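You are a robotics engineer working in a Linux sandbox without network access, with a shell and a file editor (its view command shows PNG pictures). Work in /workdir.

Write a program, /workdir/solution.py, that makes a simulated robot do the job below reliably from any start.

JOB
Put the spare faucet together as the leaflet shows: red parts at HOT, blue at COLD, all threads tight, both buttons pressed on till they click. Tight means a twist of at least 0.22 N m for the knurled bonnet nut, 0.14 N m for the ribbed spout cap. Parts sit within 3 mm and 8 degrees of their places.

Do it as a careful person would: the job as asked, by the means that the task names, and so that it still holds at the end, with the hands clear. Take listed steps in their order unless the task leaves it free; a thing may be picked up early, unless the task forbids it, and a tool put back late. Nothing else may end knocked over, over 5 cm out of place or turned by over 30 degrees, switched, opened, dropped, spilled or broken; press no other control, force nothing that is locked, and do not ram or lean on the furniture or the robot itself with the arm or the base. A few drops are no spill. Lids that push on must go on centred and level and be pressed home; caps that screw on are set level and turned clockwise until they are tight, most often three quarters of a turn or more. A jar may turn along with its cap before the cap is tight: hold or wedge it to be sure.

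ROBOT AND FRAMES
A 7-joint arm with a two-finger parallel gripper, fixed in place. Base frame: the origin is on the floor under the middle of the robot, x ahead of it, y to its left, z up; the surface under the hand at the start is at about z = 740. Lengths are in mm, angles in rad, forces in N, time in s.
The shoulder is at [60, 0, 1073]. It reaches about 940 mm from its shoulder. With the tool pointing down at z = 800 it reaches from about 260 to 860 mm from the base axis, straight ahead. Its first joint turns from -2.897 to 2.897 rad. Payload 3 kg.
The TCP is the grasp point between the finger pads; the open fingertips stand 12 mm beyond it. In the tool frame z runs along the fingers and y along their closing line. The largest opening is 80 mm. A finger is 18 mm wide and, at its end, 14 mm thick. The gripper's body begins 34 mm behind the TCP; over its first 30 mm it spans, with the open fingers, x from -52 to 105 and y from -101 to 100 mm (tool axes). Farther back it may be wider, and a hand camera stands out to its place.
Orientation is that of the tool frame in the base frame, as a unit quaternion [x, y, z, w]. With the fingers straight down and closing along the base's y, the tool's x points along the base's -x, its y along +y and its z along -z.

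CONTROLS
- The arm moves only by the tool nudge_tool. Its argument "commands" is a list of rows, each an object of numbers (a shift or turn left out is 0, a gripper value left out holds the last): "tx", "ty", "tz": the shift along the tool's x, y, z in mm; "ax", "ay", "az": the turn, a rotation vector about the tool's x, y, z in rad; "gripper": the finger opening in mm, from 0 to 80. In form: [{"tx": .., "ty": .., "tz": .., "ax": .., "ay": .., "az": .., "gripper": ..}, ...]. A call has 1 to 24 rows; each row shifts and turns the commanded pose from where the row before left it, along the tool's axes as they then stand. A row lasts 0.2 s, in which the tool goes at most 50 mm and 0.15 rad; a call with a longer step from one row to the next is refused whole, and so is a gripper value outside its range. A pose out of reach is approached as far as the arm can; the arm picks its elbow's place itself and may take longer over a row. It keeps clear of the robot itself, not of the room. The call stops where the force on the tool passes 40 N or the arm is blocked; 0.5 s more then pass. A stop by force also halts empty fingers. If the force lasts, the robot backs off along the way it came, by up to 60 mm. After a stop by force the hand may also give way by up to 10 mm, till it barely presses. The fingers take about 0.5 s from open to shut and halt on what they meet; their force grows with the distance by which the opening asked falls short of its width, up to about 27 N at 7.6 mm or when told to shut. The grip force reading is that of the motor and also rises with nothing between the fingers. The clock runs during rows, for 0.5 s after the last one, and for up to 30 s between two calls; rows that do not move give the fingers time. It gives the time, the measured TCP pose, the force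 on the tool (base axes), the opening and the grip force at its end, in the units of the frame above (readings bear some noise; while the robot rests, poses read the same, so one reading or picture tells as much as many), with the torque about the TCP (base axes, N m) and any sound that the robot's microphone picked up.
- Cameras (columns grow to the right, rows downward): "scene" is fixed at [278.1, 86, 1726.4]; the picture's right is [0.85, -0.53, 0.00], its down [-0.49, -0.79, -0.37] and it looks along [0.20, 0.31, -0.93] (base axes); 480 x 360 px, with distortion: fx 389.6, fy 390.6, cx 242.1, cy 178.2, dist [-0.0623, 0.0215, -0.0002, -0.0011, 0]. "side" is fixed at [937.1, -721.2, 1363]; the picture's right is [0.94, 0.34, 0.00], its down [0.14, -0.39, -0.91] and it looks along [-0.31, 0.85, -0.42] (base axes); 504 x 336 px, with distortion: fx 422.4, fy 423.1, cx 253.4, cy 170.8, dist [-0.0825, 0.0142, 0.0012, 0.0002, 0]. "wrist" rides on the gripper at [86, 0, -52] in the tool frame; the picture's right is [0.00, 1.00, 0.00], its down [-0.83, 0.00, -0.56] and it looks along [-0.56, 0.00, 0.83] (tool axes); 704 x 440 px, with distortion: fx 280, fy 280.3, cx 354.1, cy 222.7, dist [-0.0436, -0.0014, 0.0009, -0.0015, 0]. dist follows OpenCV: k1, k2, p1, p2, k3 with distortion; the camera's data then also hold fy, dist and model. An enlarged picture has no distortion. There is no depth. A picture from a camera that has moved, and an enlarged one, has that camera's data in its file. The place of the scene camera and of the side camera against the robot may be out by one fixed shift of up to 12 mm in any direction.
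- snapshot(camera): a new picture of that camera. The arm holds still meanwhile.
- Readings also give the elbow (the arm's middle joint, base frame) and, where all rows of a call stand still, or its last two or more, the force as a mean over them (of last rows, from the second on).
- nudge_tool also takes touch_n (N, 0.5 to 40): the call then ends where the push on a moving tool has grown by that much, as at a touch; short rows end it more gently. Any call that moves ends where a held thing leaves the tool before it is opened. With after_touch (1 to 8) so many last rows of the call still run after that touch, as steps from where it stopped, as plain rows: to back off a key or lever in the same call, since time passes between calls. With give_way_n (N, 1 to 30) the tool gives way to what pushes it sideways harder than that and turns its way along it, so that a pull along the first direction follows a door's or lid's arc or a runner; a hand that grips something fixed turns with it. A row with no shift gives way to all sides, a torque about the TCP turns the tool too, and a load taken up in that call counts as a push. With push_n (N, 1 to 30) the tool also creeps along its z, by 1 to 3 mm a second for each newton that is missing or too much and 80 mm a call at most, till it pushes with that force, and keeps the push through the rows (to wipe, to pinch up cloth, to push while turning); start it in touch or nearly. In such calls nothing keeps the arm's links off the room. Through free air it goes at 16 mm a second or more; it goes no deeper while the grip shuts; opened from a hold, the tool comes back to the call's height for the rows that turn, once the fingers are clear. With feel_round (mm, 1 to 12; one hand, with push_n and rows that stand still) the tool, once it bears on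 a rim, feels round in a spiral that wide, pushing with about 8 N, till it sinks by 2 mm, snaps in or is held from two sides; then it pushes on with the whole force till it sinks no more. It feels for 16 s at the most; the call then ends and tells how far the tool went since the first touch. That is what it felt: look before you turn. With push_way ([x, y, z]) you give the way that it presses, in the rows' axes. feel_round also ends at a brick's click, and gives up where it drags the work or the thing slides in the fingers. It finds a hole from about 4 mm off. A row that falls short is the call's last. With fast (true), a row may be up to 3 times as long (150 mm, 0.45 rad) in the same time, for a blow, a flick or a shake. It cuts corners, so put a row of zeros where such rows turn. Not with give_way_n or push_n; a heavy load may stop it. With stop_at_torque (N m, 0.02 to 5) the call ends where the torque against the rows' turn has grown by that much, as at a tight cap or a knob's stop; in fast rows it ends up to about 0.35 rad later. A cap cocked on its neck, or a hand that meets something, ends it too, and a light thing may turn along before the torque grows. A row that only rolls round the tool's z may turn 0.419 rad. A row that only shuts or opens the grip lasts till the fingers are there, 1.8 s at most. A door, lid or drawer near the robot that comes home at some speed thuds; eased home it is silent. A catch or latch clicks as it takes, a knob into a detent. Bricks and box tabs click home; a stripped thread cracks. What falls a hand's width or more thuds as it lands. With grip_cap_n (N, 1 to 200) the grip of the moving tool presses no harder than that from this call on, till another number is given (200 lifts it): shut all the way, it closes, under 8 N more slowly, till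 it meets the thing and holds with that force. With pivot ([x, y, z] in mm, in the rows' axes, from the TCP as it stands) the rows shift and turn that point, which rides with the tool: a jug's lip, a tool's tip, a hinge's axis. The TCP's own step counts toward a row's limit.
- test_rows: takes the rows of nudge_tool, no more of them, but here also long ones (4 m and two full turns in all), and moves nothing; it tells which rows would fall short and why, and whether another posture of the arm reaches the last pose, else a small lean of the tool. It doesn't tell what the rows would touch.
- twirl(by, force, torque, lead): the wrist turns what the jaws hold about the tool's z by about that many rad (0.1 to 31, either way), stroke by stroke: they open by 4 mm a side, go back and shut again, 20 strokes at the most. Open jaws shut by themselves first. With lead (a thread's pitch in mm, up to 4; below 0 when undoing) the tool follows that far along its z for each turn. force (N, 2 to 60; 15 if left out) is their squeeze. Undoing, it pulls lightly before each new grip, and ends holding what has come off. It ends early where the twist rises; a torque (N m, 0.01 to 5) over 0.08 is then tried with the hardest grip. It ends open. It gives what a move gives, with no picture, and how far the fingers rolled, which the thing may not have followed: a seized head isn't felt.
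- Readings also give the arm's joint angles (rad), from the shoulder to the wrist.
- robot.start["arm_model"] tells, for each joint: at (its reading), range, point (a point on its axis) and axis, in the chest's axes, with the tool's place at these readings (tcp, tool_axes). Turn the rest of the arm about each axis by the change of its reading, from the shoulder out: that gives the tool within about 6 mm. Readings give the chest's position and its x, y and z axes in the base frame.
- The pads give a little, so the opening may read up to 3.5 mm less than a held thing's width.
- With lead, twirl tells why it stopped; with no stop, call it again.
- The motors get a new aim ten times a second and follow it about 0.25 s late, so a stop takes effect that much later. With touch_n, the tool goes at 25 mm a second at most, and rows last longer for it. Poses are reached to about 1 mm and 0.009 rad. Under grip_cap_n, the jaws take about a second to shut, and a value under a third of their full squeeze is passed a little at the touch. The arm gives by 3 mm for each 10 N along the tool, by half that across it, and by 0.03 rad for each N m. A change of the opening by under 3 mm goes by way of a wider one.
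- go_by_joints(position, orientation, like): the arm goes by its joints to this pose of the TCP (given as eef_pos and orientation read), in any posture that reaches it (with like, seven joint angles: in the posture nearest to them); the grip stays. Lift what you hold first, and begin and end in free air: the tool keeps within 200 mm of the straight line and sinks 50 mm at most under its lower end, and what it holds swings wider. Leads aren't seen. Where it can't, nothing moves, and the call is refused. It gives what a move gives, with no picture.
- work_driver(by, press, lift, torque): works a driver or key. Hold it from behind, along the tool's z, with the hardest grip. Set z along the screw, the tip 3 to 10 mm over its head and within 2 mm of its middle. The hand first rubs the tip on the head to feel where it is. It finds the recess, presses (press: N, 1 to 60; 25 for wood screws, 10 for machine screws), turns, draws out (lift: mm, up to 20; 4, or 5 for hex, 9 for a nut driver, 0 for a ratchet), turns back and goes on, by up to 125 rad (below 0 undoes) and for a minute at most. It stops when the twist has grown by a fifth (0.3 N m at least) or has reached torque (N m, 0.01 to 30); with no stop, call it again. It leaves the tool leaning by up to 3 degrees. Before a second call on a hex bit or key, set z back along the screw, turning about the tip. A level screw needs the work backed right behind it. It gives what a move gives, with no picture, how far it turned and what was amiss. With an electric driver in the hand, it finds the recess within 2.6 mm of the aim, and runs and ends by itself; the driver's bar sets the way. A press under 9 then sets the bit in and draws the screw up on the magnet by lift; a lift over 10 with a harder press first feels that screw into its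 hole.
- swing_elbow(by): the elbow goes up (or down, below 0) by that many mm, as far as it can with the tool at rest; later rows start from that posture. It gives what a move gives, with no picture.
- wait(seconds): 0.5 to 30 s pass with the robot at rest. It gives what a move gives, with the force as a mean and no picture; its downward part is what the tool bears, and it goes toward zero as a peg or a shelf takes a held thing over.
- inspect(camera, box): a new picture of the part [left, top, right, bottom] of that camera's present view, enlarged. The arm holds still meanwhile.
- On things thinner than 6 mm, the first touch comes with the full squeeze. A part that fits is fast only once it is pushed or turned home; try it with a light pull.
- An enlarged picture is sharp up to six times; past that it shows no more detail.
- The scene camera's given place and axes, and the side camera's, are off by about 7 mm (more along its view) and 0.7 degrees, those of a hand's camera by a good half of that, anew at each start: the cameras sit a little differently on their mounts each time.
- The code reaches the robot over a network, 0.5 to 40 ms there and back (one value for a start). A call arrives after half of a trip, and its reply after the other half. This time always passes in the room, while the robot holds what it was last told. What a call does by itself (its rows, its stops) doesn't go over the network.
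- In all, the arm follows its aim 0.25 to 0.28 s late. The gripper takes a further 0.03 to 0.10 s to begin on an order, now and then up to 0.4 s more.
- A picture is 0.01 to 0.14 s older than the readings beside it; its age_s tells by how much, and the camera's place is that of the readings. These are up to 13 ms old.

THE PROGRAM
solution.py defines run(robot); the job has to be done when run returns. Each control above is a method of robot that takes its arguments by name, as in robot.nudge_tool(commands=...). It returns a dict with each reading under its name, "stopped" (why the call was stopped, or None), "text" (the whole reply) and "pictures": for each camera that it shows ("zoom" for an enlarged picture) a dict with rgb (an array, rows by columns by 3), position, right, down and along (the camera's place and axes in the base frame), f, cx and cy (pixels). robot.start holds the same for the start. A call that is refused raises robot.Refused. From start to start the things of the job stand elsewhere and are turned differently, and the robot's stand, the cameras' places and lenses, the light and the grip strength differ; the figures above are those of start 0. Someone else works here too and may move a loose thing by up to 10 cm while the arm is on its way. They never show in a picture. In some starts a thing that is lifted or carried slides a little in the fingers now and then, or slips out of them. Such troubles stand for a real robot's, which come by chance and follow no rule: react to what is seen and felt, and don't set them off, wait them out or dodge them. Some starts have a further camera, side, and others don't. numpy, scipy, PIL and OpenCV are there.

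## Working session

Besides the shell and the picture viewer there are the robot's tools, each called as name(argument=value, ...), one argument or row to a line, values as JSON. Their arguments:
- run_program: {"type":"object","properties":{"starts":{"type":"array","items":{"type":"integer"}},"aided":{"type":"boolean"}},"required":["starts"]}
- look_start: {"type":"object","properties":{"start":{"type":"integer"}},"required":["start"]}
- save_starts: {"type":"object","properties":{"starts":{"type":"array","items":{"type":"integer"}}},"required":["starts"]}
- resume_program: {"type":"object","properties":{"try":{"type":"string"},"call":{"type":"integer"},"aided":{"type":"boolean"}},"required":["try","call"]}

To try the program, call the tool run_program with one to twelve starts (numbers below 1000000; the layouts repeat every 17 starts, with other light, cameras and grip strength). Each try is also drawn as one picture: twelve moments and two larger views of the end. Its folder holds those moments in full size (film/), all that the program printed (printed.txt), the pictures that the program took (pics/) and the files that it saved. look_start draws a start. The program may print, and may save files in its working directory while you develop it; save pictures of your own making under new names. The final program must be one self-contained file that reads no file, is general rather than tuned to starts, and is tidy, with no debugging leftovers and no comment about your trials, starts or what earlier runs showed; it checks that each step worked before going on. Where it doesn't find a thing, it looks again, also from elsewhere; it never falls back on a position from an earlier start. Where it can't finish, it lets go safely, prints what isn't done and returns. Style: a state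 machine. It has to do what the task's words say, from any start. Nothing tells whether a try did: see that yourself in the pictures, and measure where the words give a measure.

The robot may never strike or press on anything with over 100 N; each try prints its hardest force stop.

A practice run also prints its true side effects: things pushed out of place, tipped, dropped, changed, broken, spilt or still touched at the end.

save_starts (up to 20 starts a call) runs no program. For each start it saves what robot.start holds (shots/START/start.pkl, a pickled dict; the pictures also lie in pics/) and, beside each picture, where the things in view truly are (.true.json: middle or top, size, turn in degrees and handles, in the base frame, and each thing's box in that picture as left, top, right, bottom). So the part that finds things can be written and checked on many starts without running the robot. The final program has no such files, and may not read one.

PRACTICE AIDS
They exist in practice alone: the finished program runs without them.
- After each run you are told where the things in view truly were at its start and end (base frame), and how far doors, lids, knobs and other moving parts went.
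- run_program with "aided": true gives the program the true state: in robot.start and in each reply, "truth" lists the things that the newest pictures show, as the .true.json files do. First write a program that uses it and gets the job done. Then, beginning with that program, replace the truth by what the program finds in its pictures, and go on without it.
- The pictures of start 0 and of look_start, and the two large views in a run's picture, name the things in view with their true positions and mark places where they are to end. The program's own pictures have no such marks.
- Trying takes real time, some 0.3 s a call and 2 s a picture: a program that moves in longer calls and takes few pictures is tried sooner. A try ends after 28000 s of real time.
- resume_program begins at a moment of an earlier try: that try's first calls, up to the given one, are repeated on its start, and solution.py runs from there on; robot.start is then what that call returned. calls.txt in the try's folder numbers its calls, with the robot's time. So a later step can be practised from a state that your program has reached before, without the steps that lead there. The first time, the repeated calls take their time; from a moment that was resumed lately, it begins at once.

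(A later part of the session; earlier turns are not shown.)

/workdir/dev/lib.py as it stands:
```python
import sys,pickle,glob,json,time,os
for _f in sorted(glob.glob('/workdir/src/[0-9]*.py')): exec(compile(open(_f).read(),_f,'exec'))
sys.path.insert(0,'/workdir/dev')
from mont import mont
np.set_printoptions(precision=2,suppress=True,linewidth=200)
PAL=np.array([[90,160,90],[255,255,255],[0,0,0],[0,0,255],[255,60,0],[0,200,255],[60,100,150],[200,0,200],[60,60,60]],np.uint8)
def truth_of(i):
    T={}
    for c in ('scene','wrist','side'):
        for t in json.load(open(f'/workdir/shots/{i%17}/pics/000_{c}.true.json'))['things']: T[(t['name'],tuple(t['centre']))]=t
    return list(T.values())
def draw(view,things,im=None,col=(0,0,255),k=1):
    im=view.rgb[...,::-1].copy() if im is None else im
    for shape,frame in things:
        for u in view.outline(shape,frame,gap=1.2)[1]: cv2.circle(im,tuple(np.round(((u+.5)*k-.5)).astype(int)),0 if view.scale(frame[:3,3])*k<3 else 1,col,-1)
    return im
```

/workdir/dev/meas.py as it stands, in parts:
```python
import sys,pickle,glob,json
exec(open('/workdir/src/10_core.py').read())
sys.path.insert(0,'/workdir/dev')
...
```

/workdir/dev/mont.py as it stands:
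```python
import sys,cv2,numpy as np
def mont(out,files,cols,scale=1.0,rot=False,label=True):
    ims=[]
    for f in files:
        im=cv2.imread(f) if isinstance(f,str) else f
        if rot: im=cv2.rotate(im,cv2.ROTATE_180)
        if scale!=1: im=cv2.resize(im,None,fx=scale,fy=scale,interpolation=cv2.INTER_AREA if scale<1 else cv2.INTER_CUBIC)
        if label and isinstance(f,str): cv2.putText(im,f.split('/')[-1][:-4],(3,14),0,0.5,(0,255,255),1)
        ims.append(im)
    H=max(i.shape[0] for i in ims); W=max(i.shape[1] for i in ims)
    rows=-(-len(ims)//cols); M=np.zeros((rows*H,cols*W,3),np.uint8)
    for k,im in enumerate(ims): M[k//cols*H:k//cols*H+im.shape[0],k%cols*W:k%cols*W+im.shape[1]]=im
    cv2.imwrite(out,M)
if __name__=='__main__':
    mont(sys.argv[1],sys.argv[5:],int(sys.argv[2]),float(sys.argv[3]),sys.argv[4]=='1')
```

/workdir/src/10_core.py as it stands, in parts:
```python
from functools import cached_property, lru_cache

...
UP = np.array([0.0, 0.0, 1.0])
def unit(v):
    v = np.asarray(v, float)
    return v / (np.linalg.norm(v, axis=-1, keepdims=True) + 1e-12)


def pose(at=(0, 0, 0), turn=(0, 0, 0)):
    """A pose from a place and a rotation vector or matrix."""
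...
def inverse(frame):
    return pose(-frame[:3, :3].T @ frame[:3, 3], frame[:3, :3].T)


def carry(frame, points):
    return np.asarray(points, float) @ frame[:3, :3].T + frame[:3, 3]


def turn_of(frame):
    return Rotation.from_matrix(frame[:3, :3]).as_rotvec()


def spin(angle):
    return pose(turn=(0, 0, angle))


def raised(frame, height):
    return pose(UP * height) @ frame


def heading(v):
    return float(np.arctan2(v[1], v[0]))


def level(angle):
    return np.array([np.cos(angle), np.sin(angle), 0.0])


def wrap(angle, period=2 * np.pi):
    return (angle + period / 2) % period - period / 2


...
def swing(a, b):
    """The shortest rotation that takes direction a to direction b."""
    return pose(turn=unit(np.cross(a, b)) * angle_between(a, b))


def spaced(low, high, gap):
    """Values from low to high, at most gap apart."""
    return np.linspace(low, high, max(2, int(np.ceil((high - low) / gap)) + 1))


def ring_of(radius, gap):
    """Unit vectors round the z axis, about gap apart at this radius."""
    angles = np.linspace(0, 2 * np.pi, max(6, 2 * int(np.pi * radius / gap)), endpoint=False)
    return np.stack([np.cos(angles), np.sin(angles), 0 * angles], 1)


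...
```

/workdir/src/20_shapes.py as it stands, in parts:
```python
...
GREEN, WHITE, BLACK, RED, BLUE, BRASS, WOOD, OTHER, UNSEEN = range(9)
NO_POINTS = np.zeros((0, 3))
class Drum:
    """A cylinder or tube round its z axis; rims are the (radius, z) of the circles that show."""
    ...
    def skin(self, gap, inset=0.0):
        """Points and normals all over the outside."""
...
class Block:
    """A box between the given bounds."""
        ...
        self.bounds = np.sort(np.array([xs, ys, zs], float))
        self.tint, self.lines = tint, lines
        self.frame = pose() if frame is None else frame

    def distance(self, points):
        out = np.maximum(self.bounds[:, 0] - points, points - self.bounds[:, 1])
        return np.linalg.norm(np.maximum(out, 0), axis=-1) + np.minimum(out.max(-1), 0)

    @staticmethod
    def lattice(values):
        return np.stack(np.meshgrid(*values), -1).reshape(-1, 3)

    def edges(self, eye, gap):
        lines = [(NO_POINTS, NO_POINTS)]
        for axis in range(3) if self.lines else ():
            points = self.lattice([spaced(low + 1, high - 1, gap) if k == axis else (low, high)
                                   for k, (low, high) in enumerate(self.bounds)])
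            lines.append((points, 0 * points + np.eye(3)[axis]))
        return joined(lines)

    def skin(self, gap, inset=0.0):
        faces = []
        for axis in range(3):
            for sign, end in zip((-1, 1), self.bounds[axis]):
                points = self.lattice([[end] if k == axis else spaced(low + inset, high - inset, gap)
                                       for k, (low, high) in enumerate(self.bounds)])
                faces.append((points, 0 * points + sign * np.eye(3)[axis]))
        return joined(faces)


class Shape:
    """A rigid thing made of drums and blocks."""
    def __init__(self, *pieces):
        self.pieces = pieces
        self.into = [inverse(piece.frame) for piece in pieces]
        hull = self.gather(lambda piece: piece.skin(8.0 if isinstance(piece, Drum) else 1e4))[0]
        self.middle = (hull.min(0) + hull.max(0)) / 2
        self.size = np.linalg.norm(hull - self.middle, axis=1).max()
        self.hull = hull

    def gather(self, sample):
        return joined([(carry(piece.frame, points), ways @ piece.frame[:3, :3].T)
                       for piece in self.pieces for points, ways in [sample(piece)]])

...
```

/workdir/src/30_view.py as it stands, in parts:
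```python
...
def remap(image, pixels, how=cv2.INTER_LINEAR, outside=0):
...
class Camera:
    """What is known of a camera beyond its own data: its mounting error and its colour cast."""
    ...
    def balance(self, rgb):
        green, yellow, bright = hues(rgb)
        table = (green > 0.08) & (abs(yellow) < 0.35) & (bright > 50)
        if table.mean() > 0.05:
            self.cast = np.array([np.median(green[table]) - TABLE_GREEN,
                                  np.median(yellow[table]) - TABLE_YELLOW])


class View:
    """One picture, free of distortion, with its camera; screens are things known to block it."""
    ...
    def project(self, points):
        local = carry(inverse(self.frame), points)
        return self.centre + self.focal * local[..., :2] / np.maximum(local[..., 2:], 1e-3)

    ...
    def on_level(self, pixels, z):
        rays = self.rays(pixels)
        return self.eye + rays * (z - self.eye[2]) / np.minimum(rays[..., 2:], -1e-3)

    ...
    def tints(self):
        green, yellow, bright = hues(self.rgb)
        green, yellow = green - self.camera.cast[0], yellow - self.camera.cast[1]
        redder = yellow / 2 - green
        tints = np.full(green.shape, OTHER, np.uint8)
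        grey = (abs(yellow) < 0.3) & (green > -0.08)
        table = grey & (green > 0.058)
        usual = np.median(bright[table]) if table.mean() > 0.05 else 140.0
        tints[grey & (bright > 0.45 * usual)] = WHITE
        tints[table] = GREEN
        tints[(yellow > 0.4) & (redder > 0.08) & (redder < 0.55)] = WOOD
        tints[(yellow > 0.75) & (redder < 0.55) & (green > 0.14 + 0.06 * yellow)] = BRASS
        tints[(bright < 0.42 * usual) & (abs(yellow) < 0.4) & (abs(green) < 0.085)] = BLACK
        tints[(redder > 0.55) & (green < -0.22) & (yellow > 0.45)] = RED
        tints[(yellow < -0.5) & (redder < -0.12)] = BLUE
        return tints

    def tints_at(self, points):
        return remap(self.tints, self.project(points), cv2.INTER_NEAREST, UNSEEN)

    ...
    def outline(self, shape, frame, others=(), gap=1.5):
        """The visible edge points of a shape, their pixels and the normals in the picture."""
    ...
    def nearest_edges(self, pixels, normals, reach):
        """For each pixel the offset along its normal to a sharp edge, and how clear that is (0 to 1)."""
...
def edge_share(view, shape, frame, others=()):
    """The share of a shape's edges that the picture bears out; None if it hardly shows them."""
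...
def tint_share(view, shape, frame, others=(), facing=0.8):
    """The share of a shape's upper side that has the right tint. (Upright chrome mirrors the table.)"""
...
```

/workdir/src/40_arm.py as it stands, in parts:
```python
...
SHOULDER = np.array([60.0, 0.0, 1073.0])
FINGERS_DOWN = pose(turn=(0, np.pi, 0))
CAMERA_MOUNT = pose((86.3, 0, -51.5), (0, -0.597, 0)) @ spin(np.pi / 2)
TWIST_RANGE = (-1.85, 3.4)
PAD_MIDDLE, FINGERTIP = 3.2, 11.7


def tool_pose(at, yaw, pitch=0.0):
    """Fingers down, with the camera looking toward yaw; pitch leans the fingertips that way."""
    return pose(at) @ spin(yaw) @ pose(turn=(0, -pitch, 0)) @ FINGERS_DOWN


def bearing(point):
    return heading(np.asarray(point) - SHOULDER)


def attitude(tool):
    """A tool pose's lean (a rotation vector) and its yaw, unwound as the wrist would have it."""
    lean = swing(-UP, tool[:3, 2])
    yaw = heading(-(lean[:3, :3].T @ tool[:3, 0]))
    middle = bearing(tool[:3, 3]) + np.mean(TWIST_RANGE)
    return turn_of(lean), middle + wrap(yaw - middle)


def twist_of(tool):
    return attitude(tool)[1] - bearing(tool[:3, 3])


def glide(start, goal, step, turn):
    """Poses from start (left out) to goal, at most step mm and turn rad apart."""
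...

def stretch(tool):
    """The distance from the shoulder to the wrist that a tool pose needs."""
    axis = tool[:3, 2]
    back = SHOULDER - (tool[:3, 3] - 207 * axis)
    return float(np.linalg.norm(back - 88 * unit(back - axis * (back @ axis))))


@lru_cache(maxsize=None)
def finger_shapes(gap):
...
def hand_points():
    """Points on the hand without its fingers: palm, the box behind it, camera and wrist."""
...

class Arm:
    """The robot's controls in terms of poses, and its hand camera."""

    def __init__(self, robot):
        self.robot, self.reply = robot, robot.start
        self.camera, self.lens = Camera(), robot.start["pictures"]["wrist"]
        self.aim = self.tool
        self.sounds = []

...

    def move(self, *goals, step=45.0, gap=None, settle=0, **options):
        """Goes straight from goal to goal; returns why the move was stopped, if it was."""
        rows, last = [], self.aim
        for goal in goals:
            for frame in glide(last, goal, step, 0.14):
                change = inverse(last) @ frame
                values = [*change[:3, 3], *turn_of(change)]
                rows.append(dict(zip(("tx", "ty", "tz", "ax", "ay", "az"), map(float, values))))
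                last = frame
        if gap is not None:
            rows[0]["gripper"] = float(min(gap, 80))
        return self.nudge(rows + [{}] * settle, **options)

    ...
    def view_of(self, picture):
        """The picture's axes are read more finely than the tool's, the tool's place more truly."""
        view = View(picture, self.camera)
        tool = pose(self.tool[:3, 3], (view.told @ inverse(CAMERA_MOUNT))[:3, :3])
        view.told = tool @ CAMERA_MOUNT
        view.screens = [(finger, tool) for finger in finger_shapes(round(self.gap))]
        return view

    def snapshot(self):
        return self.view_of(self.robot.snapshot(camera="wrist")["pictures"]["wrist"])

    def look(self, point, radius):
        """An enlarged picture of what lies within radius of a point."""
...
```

```bash
cd /workdir && python3 - <<'EOF'
import re
def sub(f,a,b):
    s=open(f).read(); assert a in s,(f,a); open(f,'w').write(s.replace(a,b,1))
sub('src/10_core.py','from functools import','from dataclasses import dataclass, field\nfrom enum import Enum, auto\nfrom functools import')
sub('src/10_core.py','def ring_of','''def lattice(xs, ys, zs):
    """Every point with one value from each list, indexed as the lists are."""
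    return np.stack(np.meshgrid(xs, ys, zs, indexing="ij"), -1).astype(float)


def ring_of''')
sub('src/20_shapes.py','''    @staticmethod
    def lattice(values):
        return np.stack(np.meshgrid(*values), -1).reshape(-1, 3)

''','')
sub('src/20_shapes.py','''self.lattice([spaced(low + 1, high - 1, gap) if k == axis else (low, high)
                                   for k, (low, high) in enumerate(self.bounds)])''','''lattice(*[spaced(low + 1, high - 1, gap) if k == axis else (low, high)
                               for k, (low, high) in enumerate(self.bounds)]).reshape(-1, 3)''')
sub('src/20_shapes.py','''self.lattice([[end] if k == axis else spaced(low + inset, high - inset, gap)
                                       for k, (low, high) in enumerate(self.bounds)])''','''lattice(*[[end] if k == axis else spaced(low + inset, high - inset, gap)
                                   for k, (low, high) in enumerate(self.bounds)]).reshape(-1, 3)''')
sub('src/30_view.py','''        table = grey & (green > 0.058)
''','''        table = grey & (green > 0.058 + 0.3 * np.maximum(yellow - 0.1, 0))
''')
sub('src/30_view.py','''= BLUE
        return tints
''','''= BLUE
        for shape, frame in self.screens:
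            tints[self.cover(shape, frame, 3)] = UNSEEN
        return tints

    def cover(self, shape, frame, margin):
        """The pixels that a shape covers, and those within margin (mm) of them."""
        mask = np.zeros(self.rgb.shape[:2], np.uint8)
        stroke = int(np.clip(2 * margin * self.scale(carry(frame, shape.middle)), 1, 200))
        for hull in shape.hulls:
            corners = cv2.convexHull(np.clip(self.project(carry(frame, hull)), -2e4, 2e4).astype(np.int32))
            cv2.fillConvexPoly(mask, corners, 1)
            cv2.polylines(mask, [corners], True, 1, stroke)
        return mask > 0
''')
sub('src/20_shapes.py','''        hull = self.gather(lambda piece: piece.skin(8.0 if isinstance(piece, Drum) else 1e4))[0]
        self.middle = (hull.min(0) + hull.max(0)) / 2
        self.size = np.linalg.norm(hull - self.middle, axis=1).max()
        self.hull = hull
''','''        self.hulls = [carry(piece.frame, piece.skin(5.0 if isinstance(piece, Drum) else 1e4)[0])
                      for piece in pieces]
        self.hull = np.concatenate(self.hulls)
        self.middle = (self.hull.min(0) + self.hull.max(0)) / 2
        self.size = np.linalg.norm(self.hull - self.middle, axis=1).max()
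''')
sub('src/40_arm.py',open('src/40_arm.py').read().split('def stretch')[1].split('@lru_cache')[0].join(['def stretch','']),'''def wrist_of(tool):
    """Roughly the frame of the wrist's hinge: x away from the shoulder, y along the hinge."""
    up = -tool[:3, 2]
    top = tool[:3, 3] + 207 * up
    hinge = unit(np.cross(up, top - SHOULDER))
    out = np.cross(hinge, up)
    return pose(top - 88 * out, np.array([out, hinge, up]).T)


def in_reach(tool):
    stretch = np.linalg.norm(wrist_of(tool)[:3, 3] - SHOULDER)
    return STRETCH_RANGE[0] < stretch < STRETCH_RANGE[1] and TWIST_RANGE[0] < twist_of(tool) < TWIST_RANGE[1]


def vantage(target, distance, yaw, slant, dip=-0.15):
    """The tool pose from which the camera sees a target at this slant from the vertical."""
    tool = tool_pose((0, 0, 0), yaw, slant - dip - CAMERA_TILT)
    eye = target + distance * (np.cos(slant) * UP - np.sin(slant) * level(yaw))
    return pose(eye - carry(tool, CAMERA_MOUNT[:3, 3])) @ tool


def backed(tool, distance):
    return tool @ pose((0, 0, -distance))


''')
sub('src/40_arm.py','CAMERA_MOUNT = pose((86.3, 0, -51.5), (0, -0.597, 0))','CAMERA_TILT = 0.597\nCAMERA_MOUNT = pose((86.3, 0, -51.5), (0, -CAMERA_TILT, 0))')
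sub('src/40_arm.py','TWIST_RANGE = (-1.85, 3.4)\n','TWIST_RANGE = (-1.85, 3.4)\nSTRETCH_RANGE = (243.0, 700.0)\n')
sub('src/40_arm.py','''class Arm:''','''FOREARM_POINTS = carry(swing(UP, (0, 1, 0)), Drum(52, -80, 128).skin(30)[0])


class Arm:''')
sub('src/40_arm.py','''    def move(self, *goals, step=45.0, gap=None, settle=0, **options):
        """Goes straight from goal to goal; returns why the move was stopped, if it was."""
        rows, last = [], self.aim
        for goal in goals:
            for frame in glide(last, goal, step, 0.14):
                change = inverse(last) @ frame
                values = [*change[:3, 3], *turn_of(change)]
                rows.append(dict(zip(("tx", "ty", "tz", "ax", "ay", "az"), map(float, values))))
                last = frame
''','''    def rows_to(self, goals, step, turn):
        rows, last = [], self.aim
        for goal in goals:
            for frame in glide(last, goal, step, turn):
                change = inverse(last) @ frame
                values = [*change[:3, 3], *turn_of(change)]
                rows.append(dict(zip(("tx", "ty", "tz", "ax", "ay", "az"), map(float, values))))
                last = frame
        return rows

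    def reaches(self, *goals):
        return "fall short" not in self.robot.test_rows(commands=self.rows_to(goals, 1000.0, 0.9)[:24])["text"]

    def move(self, *goals, step=45.0, gap=None, settle=0, **options):
        """Goes straight from goal to goal; returns why the move was stopped, if it was."""
        rows = self.rows_to(goals, step, 0.14)
''')
EOF
cat > src/50_room.py <<'EOF'


# ------------------------------------------------------------------ the room

TABLE = 740.0
FAR = 2000.0
WALL_GAP = 12.0
LEAFLET_SLOPE, LEAFLET_LENGTH = 0.98, 330.0
AMPLE = 10.0


def opened(mask, size):
    return cv2.morphologyEx(mask.astype(np.uint8), cv2.MORPH_OPEN, np.ones((size, size), np.uint8)) > 0


def blobs_of(mask, least=1):
    """The (row, column) lists of a mask's connected parts, the largest first."""
    _, labels, stats, _ = cv2.connectedComponentsWithStats(mask.astype(np.uint8))
    order = 1 + np.argsort(-stats[1:, cv2.CC_STAT_AREA])
    return [np.argwhere(labels == k) for k in order if stats[k, cv2.CC_STAT_AREA] >= least]


class Chart:
    """A plan of the table round the faucet, as some pictures show it."""

    CELL, HALF = 3.0, 280

    def __init__(self, body, views):
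        self.body, self.views = body, views
        steps = self.CELL * np.arange(-self.HALF, self.HALF + 1)
        self.grid = carry(body, lattice(steps, steps, [0])[:, :, 0])
        tints = np.array([view.tints_at(self.grid) for view in views])
        self.bare = np.any([opened(layer, 2) for layer in tints == GREEN], axis=0)
        self.pale = (tints == WHITE).any(0) & ~self.bare
        top = self.place(blobs_of(opened(self.bare, 5))[0])
        self.low, self.high = top.min(0), top.max(0)

    def place(self, cells):
        return (np.asarray(cells, float) - self.HALF) * self.CELL

    def walls(self):
        """All beyond the table counts as wall, except on the robot's side."""
        span = (-FAR, FAR)
        return [(Shape(Block(xs, ys, span)), self.body)
                for xs, ys in (((self.high[0] + WALL_GAP, FAR), span),
                               (span, (self.high[1] + WALL_GAP, FAR)),
                               (span, (-FAR, self.low[1] - WALL_GAP)))]

    def leaflets(self):
        """Standing leaflets, known by a long straight foot with table before it and paper behind."""
        feet = []
        for angle in np.radians(np.arange(-35, 35.1, 1.0)):
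            turn = cv2.getRotationMatrix2D((self.HALF, self.HALF), -np.degrees(angle), 1)
            bare, pale = (cv2.warpAffine(layer.astype(np.float32), turn, layer.shape)
                          for layer in (self.bare, self.pale))
            sheet = np.roll(cv2.blur(pale, (15, 21)), -11, 0) > 0.6
            length = (np.roll(bare, 1, 0) * np.roll(pale, -1, 0) * sheet).sum(1) * self.CELL
            for row in np.flatnonzero(length > 130):
                paper = cv2.blur(pale[row + 1:row + 4].mean(0, keepdims=True), (5, 1)) > 0.4
                run = blobs_of(paper)[0][:, 1]
                feet.append((length[row], angle, self.place(row), self.place([run.min(), run.max()])))
        found = []
        for _, angle, ahead, ends in sorted(feet, key=lambda foot: -foot[0]):
            foot = self.body @ spin(angle) @ pose((ahead, 0, 0))
            middle = carry(foot, (0, ends.mean(), 0))
            if ends[1] - ends[0] > 170 and distance_to(found, middle[None]) > 40:
                slope = pose(turn=(0, -LEAFLET_SLOPE, 0))
                found.append((Shape(Block((0, LEAFLET_LENGTH), ends, (-400, 0), frame=slope)), foot))
        return found

    def clutter(self, known):
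        """Boxes round whatever covers the table and is none of the known things."""
        strange = np.zeros_like(self.bare)
        for view in self.views:
            odd = view.tints != UNSEEN
            for shape, frame in known:
                odd &= ~view.cover(shape, frame, 4)
            strange |= remap(odd.astype(np.uint8), view.project(self.grid), cv2.INTER_NEAREST) > 0
        cells = self.place(np.indices(strange.shape).transpose(1, 2, 0))
        strange &= ~self.bare & np.all((cells > self.low + 10) & (cells < self.high - 10), axis=2)
        boxes = []
        for blob in blobs_of(opened(strange, 3)):
            middle, sides, angle = cv2.minAreaRect(self.place(blob).astype(np.float32))
            if max(sides) < 300:
                xs, ys = ((-side / 2 - 2, side / 2 + 2) for side in sides)
                box = Shape(Block(xs, ys, (0, np.clip(1.2 * min(sides), 35, 75))))
                boxes.append((box, self.body @ pose((*middle, 0)) @ spin(np.radians(angle))))
        return boxes


def distance_to(things, points, limit=50.0):
    """The least distance, up to a limit, from the points to any of the (shape, pose) pairs."""
    for shape, frame in things:
        near = points[np.linalg.norm(points - carry(frame, shape.middle), axis=1) < shape.size + limit]
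        if len(near):
            limit = min(limit, shape.distance(carry(inverse(frame), near)).min())
    return limit


def best_of(options, clearance):
    """Of (cost, choice) pairs, the choice whose clearance less its cost is best; None if none is clear."""
    best, top = None, -np.inf
    for cost, choice in sorted(options, key=lambda option: option[0]):
        if AMPLE - cost <= top:
            break
        room = min(clearance(choice), AMPLE)
        if room > 0 and room - cost > top:
            best, top = choice, room - cost
    return best


class Room:
    """What the arm has to keep clear of, as lists of (shape, pose) pairs."""

    def __init__(self):
        self.furniture, self.clutter = [], []

    def clearance(self, tools, gap, things, load=NO_POINTS):
        """The room to spare round the hand, and round a load (points in its frame), at these poses."""
        if not all(map(in_reach, tools)):
            return -np.inf
        hand = np.concatenate([hand_points(), *(finger.skin for finger in finger_shapes(round(gap)))])
        spare = AMPLE
        for tool in tools:
            points = carry(tool, hand)
            if points[:, 2].min() < TABLE + 1.0:
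                return -np.inf
            points = np.concatenate([points, carry(tool, load), carry(wrist_of(tool), FOREARM_POINTS)])
            low = points[points[:, 2] < TABLE + 150]
            spare = min(spare, distance_to(self.furniture, points) / 2 - 4, distance_to(things, low, AMPLE + 2) - 2,
                        max(distance_to(self.clutter, low, AMPLE), 0.1))
            if spare <= 0:
                break
        return spare
EOF
cat > src/60_find.py <<'EOF'


# ------------------------------------------------------------ finding things

def spot_body(view):
    """The likeliest pose of the faucet in a wide picture: a pale deck on wood on the table; and a score."""
    steps = np.arange(-900, 901, 5.0)
    grid = lattice(steps, steps, [TABLE + 38])[:, :, 0]
    tints = view.tints_at(grid)
    layers = [np.isin(tints, kinds).astype(np.float32) for kinds in ((WHITE, BRASS), (WOOD, BRASS), (GREEN,))]
    near = lattice(*[np.arange(-180, 181, 5.0)] * 2, [0])[:, :, 0]
    best, top = None, 0.0
    for yaw in np.arange(0, np.pi, np.pi / 48):
        across, along, _ = abs(carry(spin(-yaw), near)).transpose(2, 0, 1)
        out = np.maximum(across - 42, along - 135)
        zones = (across < 22) & (along < 120), (out < 0) & (across > 27), (out > 12) & (out < 28)
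        score = np.prod([cv2.filter2D(layer, -1, zone / zone.sum(), borderType=cv2.BORDER_CONSTANT)
                         for layer, zone in zip(layers, zones)], axis=0)
        if score.max() > top:
            at = grid.reshape(-1, 3)[score.argmax()] - 38 * UP
            best, top = pose(at) @ spin(bearing(at) + wrap(yaw - bearing(at), np.pi)), float(score.max())
    return best, top


def dots_in(view, tint):
    """The places of round spots of this tint that are as large as the HOT and COLD dots."""
    places = []
    for blob in blobs_of(opened(view.tints == tint, 2), 20):
        points = view.on_level(blob[:, ::-1], TABLE + DOT_HEIGHT)
        spread = 2 * np.sqrt(abs(np.linalg.eigvalsh(np.cov(points[:, :2].T))))
        if 4.0 < spread[0] and spread[1] < 8.5:
            places.append(points.mean(0))
    return places


def body_by_dots(view, rough):
    """The faucet's pose from its two dots, and the side (1 or -1 along its y) that is HOT."""
    best, least = (None, 0), 70.0
    for red in dots_in(view, RED):
        for blue in dots_in(view, BLUE):
            hot = 1 if (red - blue) @ rough[:3, 1] > 0 else -1
            body = (pose((red + blue) / 2) @ spin(heading(hot * (red - blue)) - np.pi / 2)
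                    @ pose((DOT_AHEAD, 0, -DOT_HEIGHT)))
            miss = (0.5 * np.linalg.norm(body[:3, 3] - rough[:3, 3]) + 60 * (1 - tint_share(view, BODY, body))
                    + 3 * abs(np.linalg.norm(red - blue) - 2 * VALVE_SPAN))
            if miss < least:
                best, least = (body, hot), miss
    return best


def calibrate(views, body, hot):
    """Sets the hand camera's mounting error from close pictures of the faucet; returns the faucet's pose."""
    camera = views[0].camera
    slack = np.array([4, 4, 4, 0.01, 0.01, 0.01, 20, 20, 0.7, 0.05])

    def apply(x):
        x = x * slack
        camera.error = pose(x[:3], x[3:6])
        return pose((*(body[:2, 3] + x[6:8]), TABLE + x[8]), body[:3, :3]) @ spin(x[9])

    def misses(x, marks, error):
        frame = apply(x)
        return np.concatenate([x, *(((view.project(carry(frame, points)) - pixels) * ways).sum(1) / error
                                    for view, points, pixels, ways in marks)])

    x, marks = np.zeros(10), []
    for view in views:
        for tint, side in ((RED, hot), (BLUE, -hot)):
            dot = np.array([-DOT_AHEAD, side * VALVE_SPAN, DOT_HEIGHT])
            marks += [(view, [dot, dot], view.project(place), np.eye(2) / view.scale(place))
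                      for place in dots_in(view, tint) if np.linalg.norm(place - carry(body, dot)) < 25]
    x = least_squares(misses, x, args=(marks, 0.3), loss="soft_l1").x
    for reach in (1.5, 0.8, 0.5):
        frame, marks = apply(x), []
        for view in views:
            points, pixels, normals = view.outline(BODY, frame)
            if len(points):
                scale = view.scale(points.mean(0))
                offsets, clear = view.nearest_edges(pixels, normals, max(reach * scale, 1.3))
                marks.append((view, carry(inverse(frame), points), pixels + offsets[:, None] * normals,
                              normals * clear[:, None] / scale))
        x = least_squares(misses, x, args=(marks, 0.3), loss="cauchy", f_scale=0.6).x
    return apply(x)
EOF
cat > src/70_job.py <<'EOF'


# ------------------------------------------------------------------- the job

class Trouble(Exception):
    """A move or a check went wrong; the message tells how."""


class Bench:
    """The arm among the things on the table: what is known of them, and how to get about."""

    def __init__(self, robot):
        self.arm, self.room = Arm(robot), Room()
        self.body, self.hot = None, 1

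    @property
    def things(self):
        return [(BODY, self.body)]

    def turning(self, tool):
        """How far the wrist has to turn to get to a pose."""
        return abs(twist_of(tool) - twist_of(self.arm.aim))

    def travel(self, goal, load=NO_POINTS, gap=None):
        """Goes to a pose through free air, no higher and no further round than it must."""
        start, width = self.arm.aim, max(self.arm.gap, gap or 0)
        middle = carry(self.body, (-120, 0, 0))
        middle += level(bearing(middle)) * max(0, 430 - np.linalg.norm((middle - SHOULDER)[:2]))
        routes = [(0.0, [goal])]
        for extra in (0, 30, 60, 100, 160):
            height = max(start[2, 3], goal[2, 3]) + extra
            up, over = (backed(tool, (tool[2, 3] - height) / min(tool[2, 2], -0.7)) for tool in (start, goal))
            routes.append((1 + extra / 40, [up, over, goal]))
            for share in (0, 1):
                turns = [pose((*middle[:2], height)) @ spin(share * wrap(bearing(middle) - bearing(tool[:3, 3])))
                         @ pose(turn=tool[:3, :3]) for tool in (up, over)]
                routes.append((4 + extra / 40, [up, *turns, over, goal]))

        def clearance(route):
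            path = [tool for a, b in zip([start, *route], route) for tool in glide(a, b, 20.0, 0.2)]
            path = [tool for tool in path if np.linalg.norm(tool - start) > 0.1]
            return self.room.clearance(path, width, self.things, load)

        route = best_of(routes, clearance)
        if route is None:
            raise Trouble("there is no clear way for the hand")
        stopped = self.arm.move(*route, gap=gap, settle=1)
        if stopped or np.linalg.norm(self.arm.tool[:3, 3] - goal[:3, 3]) > 8:
            self.arm.aim = self.arm.tool
            raise Trouble(f"a move fell short: {stopped}")

    def view_from(self, target, distance, wishes):
        """Takes the camera to the best of some (cost, yaw, slant) views of a target; tells if one was clear."""
        tools = [(cost, vantage(target, distance, yaw, slant)) for cost, yaw, slant in wishes]
        tool = best_of([(cost + 0.5 * self.turning(tool), tool) for cost, tool in tools],
                       lambda tool: self.room.clearance([tool], 80, self.things) - 3)
        if tool is not None:
            self.travel(tool, gap=80)
        return tool is not None

    def view_from_above(self, target, distance, turned=0.0):
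        ahead = heading(self.body[:3, 0]) + turned
        return self.view_from(target, distance, [(15 * slant + 4 * abs(np.sin(turn)), ahead + turn, slant)
                                                 for turn in np.arange(8) * np.pi / 4
                                                 for slant in (0.05, 0.2, 0.35, 0.5, 0.7)])


def run(robot):
    bench = Bench(robot)
    arm = bench.arm
    cam = Camera(); cam.balance(robot.start["pictures"]["scene"]["rgb"])
    scene = View(robot.start["pictures"]["scene"], cam)
    bench.body, score = spot_body(scene)
    arm.move(raised(arm.aim, max(0, 1070 - arm.aim[2, 3])))
    bench.view_from_above(carry(bench.body, (-70, 0, 0)), 400)
    wide = arm.snapshot(); arm.camera.balance(wide.rgb)
    v = arm.look(carry(bench.body, (0, 0, 30)), 150)
    body, bench.hot = body_by_dots(v, bench.body)
    print('rough', bench.body[:3, 3], score, 'dots', body[:3, 3], heading(body[:3, 0]), bench.hot)
    bench.body = body
    chart = Chart(body, [wide])
    bench.room.furniture = chart.walls() + chart.leaflets()
    print(chart.low, chart.high, len(bench.room.furniture))
    ahead = heading(body[:3, 0]); views = []
    for turn, slant, distance in ((-1.1, 0.45, 200), (0, 0.85, 190), (1.2, 0.45, 200), (2.6, 0.05, 210)):
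        ok = bench.view_from(carry(body, (-20, 0, 45)), distance, [(8 * abs(a) + 20 * abs(b), ahead + turn + a, slant + b) for a in (0, -.3, .3, -.6, .6) for b in (0, -.15, .15)])
        if ok: views += [arm.look(carry(body, (-18, side * VALVE_SPAN, 45)), 48) for side in (-1, 1)]
    bench.body = body = calibrate(views, body, bench.hot)
    print('cal', len(views), body[:3, 3], heading(body[:3, 0]), arm.camera.error[:3, 3], turn_of(arm.camera.error), [round(edge_share(v, BODY, body) or 0, 2) for v in views])
    ys = spaced(max(chart.low[1] + 150, -400), min(chart.high[1] - 150, 400), 230)
    for k, x in enumerate(spaced(max(chart.low[0], -420) + 110, 60, 240)[::-1]):
        for y in ys[::(-1) ** k]:
            target = carry(body, (x, y, 0))
            if bench.view_from_above(target, 300): arm.look(target, 155)
            else: print('no view', x, y)
    print(arm.reply['time'])
EOF
cat > dev/wrap.py <<'EOF'


# ---- dev wrapper
import pickle as _pk, traceback as _tb, time as _time, sys as _sys
np.set_printoptions(precision=2, suppress=True, linewidth=200)
_LOG = open('log.txt', 'w')
_N = [0]
def L(*a): print(*a, file=_LOG, flush=True)
_view_of = Arm.view_of
def _vo(self, picture):
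    v = _view_of(self, picture); _N[0] += 1; v.number = _N[0]
    p = {k: x for k, x in picture.items() if k != 'rgb'}
    p['png'] = cv2.imencode('.png', picture['rgb'])[1]
    f = _sys._getframe(2)
    _pk.dump(dict(picture=p, tool=self.tool, gap=self.gap, error=self.camera.error, cast=self.camera.cast, time=self.reply['time'], by=f.f_code.co_name), open(f'v{_N[0]:03d}.pkl', 'wb'))
    L(f'  pic {_N[0]} by {f.f_code.co_name}')
    return v
Arm.view_of = _vo
_call = Arm.call
def _c(self, control, **a):
    s = _call(self, control, **a); r = self.reply; lean, yaw = attitude(self.tool)
    L(f"    t{r['time']:.0f} n{len(a.get('commands', []))} {({k: v for k, v in a.items() if k != 'commands'}) or ''} p{r['eef_pos']} yaw{yaw:.2f} lean{np.linalg.norm(lean):.2f} F{r['force']} Mz{r['moment'][2]} g{r['finger_gap']}/{r['grip_force']}", r.get('heard') or '', (s or '')[:70])
    return s
Arm.call = _c
_run = run
def run(robot):
    t = _time.time()
    try: _run(robot)
    except Exception: print(_tb.format_exc()[-900:])
    print(f'real {_time.time() - t:.0f}s cpu {_time.process_time():.0f}s pics {_N[0]}')
EOF
cat > dev/build.sh <<'EOF'
#!/bin/bash
cd /workdir; cat src/[0-9]*.py > solution.py; for f in "$@"; do cat $f >> solution.py; done; python3 -m py_compile solution.py && wc -l solution.py
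EOF
chmod +x dev/build.sh; dev/build.sh dev/wrap.py; df -h /workdir | tail -1
cat > dev/t3.py <<'EOF'
exec(open('/workdir/dev/lib.py').read())
s=pickle.load(open(f'shots/5/start.pkl','rb')); p=s['pictures']['wrist']
c=Camera(); c.balance(p['rgb']); v=View(p,c); b,sc=spot_body(v); print(b,sc); print(body_by_dots(v,b))
t=time.time(); ch=Chart(b,[v]); print(ch.low,ch.high); l=ch.leaflets(); print([(f[:2,3],heading(f[:3,0]),s.pieces[0].bounds[1]) for s,f in l],time.time()-t)
r=Room(); r.furniture=ch.walls()+l; r.clutter=ch.clutter([(BODY,b)]+l); print(len(r.clutter)); t=time.time()
for i in range(10): x=r.clearance([tool_pose((500,250,800),0)],50,[(BODY,b)])
print(x,(time.time()-t)/10,len(hand_points()),len(finger_shapes(50)[0].skin))
EOF
python3 dev/t3.py
```

```text
1076 solution.py
/dev/vda        252G  1.9G   80G   3% /
[[  1.   0.   0. 600.]
 [  0.   1.   0. 250.]
 [  0.   0.   1. 740.]
 [  0.   0.   0.   1.]] 0.44154566526412964
(array([[  1.  ,  -0.01,   0.  , 605.91],
       [  0.01,   1.  ,   0.  , 254.62],
       [  0.  ,   0.  ,   1.  , 740.  ],
       [  0.  ,   0.  ,   0.  ,   1.  ]]), 1)
[-213. -840.] [474. 318.]
[(array([753., 250.]), 0.0, array([-813., -393.])), (array([752.91, 244.66]), -0.03490658503988659, array([-186.,  237.])), (array([507., 250.]), 0.0, array([-717., -522.]))] 0.17355823516845703
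22
1.4999999999999574 0.004234004020690918 1608 602
```

run_program(
  starts=[0,1,6,7],
)

```text
start 0: the program ran to its end; ended at 44 s after 41 calls; force stops 0; side effects: none; picture: runs/012_start0/film.png
truly, at the start (base frame, mm): rubber seat middle [662.0, 538.0, 745.0], turned 119.0 degrees; red cartridge middle [667.0, 271.0, 763.0], turned -68.0 degrees; chrome bell middle [486.0, 314.0, 757.0], turned 82.0 degrees; acrylic knob middle [682.0, 363.0, 751.0], turned 72.0 degrees; rubber seat middle [404.0, 124.0, 745.0], turned -82.0 degrees; blue cartridge middle [569.0, 501.0, 763.0], turned -129.0 degrees; chrome bell middle [683.0, 105.0, 757.0], turned -69.0 degrees; acrylic knob middle [528.0, -3.0, 751.0], turned 104.0 degrees; brass diverter middle [622.0, 71.0, 755.0], turned -9.0 degrees; nylon ring middle [386.0, 450.0, 744.0], turned 7.0 degrees; swing spout middle [453.0, 225.0, 761.0], turned -79.0 degrees; knurled bonnet nut middle [487.0, 489.0, 747.0], turned 132.0 degrees; red button middle [473.0, 381.0, 747.0], turned 127.0 degrees; knurled bonnet nut middle [541.0, 73.0, 747.0], turned 3.0 degrees; blue button middle [393.0, 74.0, 747.0], turned -173.0 degrees; ribbed spout cap middle [416.0, 520.0, 751.0], turned 48.0 degrees
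truly, at the end (base frame, mm): rubber seat middle [662.0, 538.0, 745.0], turned 119.0 degrees; red cartridge middle [667.0, 271.0, 763.0], turned -68.0 degrees; chrome bell middle [486.0, 314.0, 757.0], turned 82.0 degrees; acrylic knob middle [682.0, 363.0, 751.0], turned 72.0 degrees; rubber seat middle [404.0, 124.0, 745.0], turned -82.0 degrees; blue cartridge middle [569.0, 501.0, 763.0], turned -129.0 degrees; chrome bell middle [683.0, 105.0, 757.0], turned -69.0 degrees; acrylic knob middle [528.0, -3.0, 751.0], turned 104.0 degrees; brass diverter middle [622.0, 71.0, 755.0], turned -9.0 degrees; nylon ring middle [386.0, 450.0, 744.0], turned 7.0 degrees; swing spout middle [453.0, 225.0, 761.0], turned -79.0 degrees; knurled bonnet nut middle [487.0, 489.0, 747.0], turned 132.0 degrees; red button middle [473.0, 381.0, 747.0], turned 127.0 degrees; knurled bonnet nut middle [541.0, 73.0, 747.0], turned 3.0 degrees; blue button middle [393.0, 74.0, 747.0], turned -173.0 degrees; ribbed spout cap middle [416.0, 520.0, 751.0], turned 48.0 degrees
rough [605. 245. 740.] 0.37763309478759766 dots [616.71 254.49 740.  ] 0.006767267596209824 1
[-300. -558.] [219. 315.] 5
cal 8 [609.9  255.02 740.76] 7.56724078684787e-05 [-1.88 -2.54 -5.39] [0.01 0.01 0.01] [0.95, 0.91, 0.93, 0.89, 0.93, 0.95, 0.92, 0.95]
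44.4
real 41s cpu 3s pics 22

start 1: the program ran to its end; ended at 44 s after 41 calls; force stops 0; side effects: none; picture: runs/012_start1/film.png
truly, at the start (base frame, mm): rubber seat middle [383.0, 785.0, 745.0], turned 51.0 degrees; red cartridge middle [225.0, 303.0, 763.0], turned 123.0 degrees; chrome bell middle [276.0, 690.0, 757.0], turned -103.0 degrees; acrylic knob middle [152.0, 509.0, 751.0], turned 26.0 degrees; rubber seat middle [473.0, 293.0, 745.0], turned 30.0 degrees; blue cartridge middle [37.0, 508.0, 763.0], turned -77.0 degrees; chrome bell middle [548.0, 418.0, 757.0], turned -96.0 degrees; acrylic knob middle [245.0, 514.0, 751.0], turned 144.0 degrees; brass diverter middle [132.0, 565.0, 755.0], turned -150.0 degrees; nylon ring middle [336.0, 465.0, 744.0], turned 46.0 degrees; swing spout middle [279.0, 459.0, 759.0], turned -148.0 degrees; knurled bonnet nut middle [216.0, 626.0, 747.0], turned 4.0 degrees; red button middle [90.0, 424.0, 747.0], turned -49.0 degrees; knurled bonnet nut middle [449.0, 191.0, 747.0], turned 24.0 degrees; blue button middle [383.0, 377.0, 747.0], turned -48.0 degrees; ribbed spout cap middle [370.0, 677.0, 751.0], turned -57.0 degrees
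truly, at the end (base frame, mm): rubber seat middle [383.0, 785.0, 745.0], turned 51.0 degrees; red cartridge middle [225.0, 303.0, 763.0], turned 123.0 degrees; chrome bell middle [276.0, 690.0, 757.0], turned -103.0 degrees; acrylic knob middle [152.0, 509.0, 751.0], turned 26.0 degrees; rubber seat middle [473.0, 293.0, 745.0], turned 30.0 degrees; blue cartridge middle [37.0, 508.0, 763.0], turned -77.0 degrees; chrome bell middle [548.0, 418.0, 757.0], turned -96.0 degrees; acrylic knob middle [245.0, 514.0, 751.0], turned 144.0 degrees; brass diverter middle [132.0, 565.0, 755.0], turned -150.0 degrees; nylon ring middle [336.0, 465.0, 744.0], turned 46.0 degrees; swing spout middle [279.0, 459.0, 759.0], turned -148.0 degrees; knurled bonnet nut middle [216.0, 626.0, 747.0], turned 4.0 degrees; red button middle [90.0, 424.0, 747.0], turned -49.0 degrees; knurled bonnet nut middle [449.0, 191.0, 747.0], turned 24.0 degrees; blue button middle [383.0, 377.0, 747.0], turned -48.0 degrees; ribbed spout cap middle [370.0, 677.0, 751.0], turned -57.0 degrees
rough [380. 540. 740.] 0.33574625849723816 dots [386.35 541.99 740.  ] 0.7802928245249992 1
[-300. -540.] [360. 315.] 4
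cal 8 [392.44 540.94 740.6 ] 0.7889691446643571 [-3.31  5.1  -4.57] [ 0.   -0.   -0.01] [0.94, 0.91, 0.87, 0.87, 0.88, 0.96, 0.87, 0.92]
43.6
real 41s cpu 3s pics 22

start 6: the program ran to its end; ended at 46 s after 41 calls; force stops 0; side effects: none; picture: runs/012_start6/film.png
truly, at the start (base frame, mm): rubber seat middle [434.0, -522.0, 745.0], turned -133.0 degrees; red cartridge middle [262.0, -560.0, 763.0], turned -160.0 degrees; chrome bell middle [509.0, -701.0, 757.0], turned -17.0 degrees; acrylic knob middle [367.0, -394.0, 751.0], turned 89.0 degrees; rubber seat middle [29.0, -530.0, 745.0], turned 74.0 degrees; blue cartridge middle [492.0, -400.0, 763.0], turned 0.0 degrees; chrome bell middle [227.0, -740.0, 757.0], turned -84.0 degrees; acrylic knob middle [5.0, -612.0, 751.0], turned -17.0 degrees; brass diverter middle [180.0, -520.0, 755.0], turned -65.0 degrees; nylon ring middle [74.0, -388.0, 744.0], turned 165.0 degrees; swing spout middle [389.0, -598.0, 761.0], turned -110.0 degrees; knurled bonnet nut middle [529.0, -604.0, 747.0], turned -168.0 degrees; red button middle [540.0, -443.0, 747.0], turned -8.0 degrees; knurled bonnet nut middle [228.0, -397.0, 747.0], turned 123.0 degrees; blue button middle [16.0, -763.0, 747.0], turned -76.0 degrees; ribbed spout cap middle [451.0, -458.0, 751.0], turned -124.0 degrees
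truly, at the end (base frame, mm): rubber seat middle [434.0, -522.0, 745.0], turned -133.0 degrees; red cartridge middle [262.0, -560.0, 763.0], turned -160.0 degrees; chrome bell middle [509.0, -701.0, 757.0], turned -17.0 degrees; acrylic knob middle [367.0, -394.0, 751.0], turned 89.0 degrees; rubber seat middle [29.0, -530.0, 745.0], turned 74.0 degrees; blue cartridge middle [492.0, -400.0, 763.0], turned 0.0 degrees; chrome bell middle [227.0, -740.0, 757.0], turned -84.0 degrees; acrylic knob middle [5.0, -612.0, 751.0], turned -17.0 degrees; brass diverter middle [180.0, -520.0, 755.0], turned -65.0 degrees; nylon ring middle [74.0, -388.0, 744.0], turned 165.0 degrees; swing spout middle [389.0, -598.0, 761.0], turned -110.0 degrees; knurled bonnet nut middle [529.0, -604.0, 747.0], turned -168.0 degrees; red button middle [540.0, -443.0, 747.0], turned -8.0 degrees; knurled bonnet nut middle [228.0, -397.0, 747.0], turned 123.0 degrees; blue button middle [16.0, -763.0, 747.0], turned -76.0 degrees; ribbed spout cap middle [451.0, -458.0, 751.0], turned -124.0 degrees
rough [ 240. -660.  740.] 0.4164082407951355 dots [ 251.5  -660.63  740.  ] -1.5727348063524267 1
[-291. -555.] [225. 318.] 5
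cal 8 [ 254.83 -660.06  740.03] -1.5699048560114368 [ 5.4  -2.46 -2.47] [-0.01 -0.01 -0.  ] [0.92, 0.89, 0.9, 0.88, 0.83, 0.84, 0.88, 0.96]
45.8
real 42s cpu 3s pics 22

start 7: the program ran to its end; ended at 51 s after 37 calls; force stops 0; side effects: none; picture: runs/012_start7/film.png
truly, at the start (base frame, mm): rubber seat middle [177.0, 699.0, 745.0], turned -62.0 degrees; red cartridge middle [206.0, 380.0, 763.0], turned 58.0 degrees; chrome bell middle [139.0, 782.0, 757.0], turned -128.0 degrees; acrylic knob middle [253.0, 573.0, 751.0], turned -49.0 degrees; rubber seat middle [418.0, 439.0, 745.0], turned 52.0 degrees; blue cartridge middle [-19.0, 630.0, 763.0], turned 35.0 degrees; chrome bell middle [500.0, 411.0, 757.0], turned 28.0 degrees; acrylic knob middle [548.0, 518.0, 751.0], turned 177.0 degrees; brass diverter middle [335.0, 473.0, 755.0], turned -93.0 degrees; nylon ring middle [55.0, 592.0, 744.0], turned 163.0 degrees; swing spout middle [234.0, 493.0, 783.0], turned 47.0 degrees; knurled bonnet nut middle [137.0, 474.0, 747.0], turned -125.0 degrees; red button middle [115.0, 555.0, 747.0], turned -136.0 degrees; knurled bonnet nut middle [497.0, 575.0, 747.0], turned 88.0 degrees; blue button middle [371.0, 405.0, 747.0], turned -124.0 degrees; ribbed spout cap middle [460.0, 635.0, 751.0], turned 65.0 degrees
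truly, at the end (base frame, mm): rubber seat middle [177.0, 699.0, 745.0], turned -62.0 degrees; red cartridge middle [206.0, 380.0, 763.0], turned 58.0 degrees; chrome bell middle [139.0, 782.0, 757.0], turned -128.0 degrees; acrylic knob middle [253.0, 573.0, 751.0], turned -49.0 degrees; rubber seat middle [418.0, 439.0, 745.0], turned 52.0 degrees; blue cartridge middle [-19.0, 630.0, 763.0], turned 35.0 degrees; chrome bell middle [500.0, 411.0, 757.0], turned 28.0 degrees; acrylic knob middle [548.0, 518.0, 751.0], turned 177.0 degrees; brass diverter middle [335.0, 473.0, 755.0], turned -93.0 degrees; nylon ring middle [55.0, 592.0, 744.0], turned 163.0 degrees; swing spout middle [234.0, 493.0, 783.0], turned 47.0 degrees; knurled bonnet nut middle [137.0, 474.0, 747.0], turned -125.0 degrees; red button middle [115.0, 555.0, 747.0], turned -136.0 degrees; knurled bonnet nut middle [497.0, 575.0, 747.0], turned 88.0 degrees; blue button middle [371.0, 405.0, 747.0], turned -124.0 degrees; ribbed spout cap middle [460.0, 635.0, 751.0], turned 65.0 degrees
rough [320. 695. 740.] 0.4068669378757477 dots [320.53 680.11 740.  ] 0.7888320702263121 1
[-333. -441.] [168. 318.] 3
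cal 8 [321.85 682.14 740.78] 0.786238191510374 [ 0.97 -2.24 -0.89] [-0. -0.  0.] [0.97, 0.93, 0.92, 0.93, 0.94, 0.97, 0.95, 0.95]
51.1
real 44s cpu 3s pics 19
```

```bash
cd /workdir; ls runs | tail -4
```

```text
012_start0
012_start1
012_start6
012_start7
```

```bash
cd /workdir && cat >> dev/lib.py <<'EOF'
class _A(Arm):
    def __init__(s,d,cam): s.d=d; s.camera=cam
    tool=property(lambda s:s.d['tool']); gap=property(lambda s:s.d['gap'])
def load(run,ns=None,cam=None):
    fs=sorted(glob.glob(f'/workdir/runs/{run}/v[0-9]*.pkl'))
    if cam is None:
        cam=Camera(); d=pickle.load(open(fs[-1],'rb')); cam.error=d['error']; cam.cast=d['cast']
    out=[]
    for k,f in enumerate(fs,1):
        if ns is not None and k not in ns: continue
        d=pickle.load(open(f,'rb')); d['picture']['rgb']=cv2.imdecode(d['picture']['png'],1)
        v=_A(d,cam).view_of(d['picture']); v.d=d; v.number=k; out.append(v)
    return out
def bgr(v): return v.rgb[...,::-1].copy()
EOF
python3 - <<'EOF'
exec(open('/workdir/dev/lib.py').read())
vs=load('012_start7')
mont('/workdir/view/a.png',[bgr(v) for v in vs],5,0.55,rot=True)
EOF
```

```text
(no output)
```

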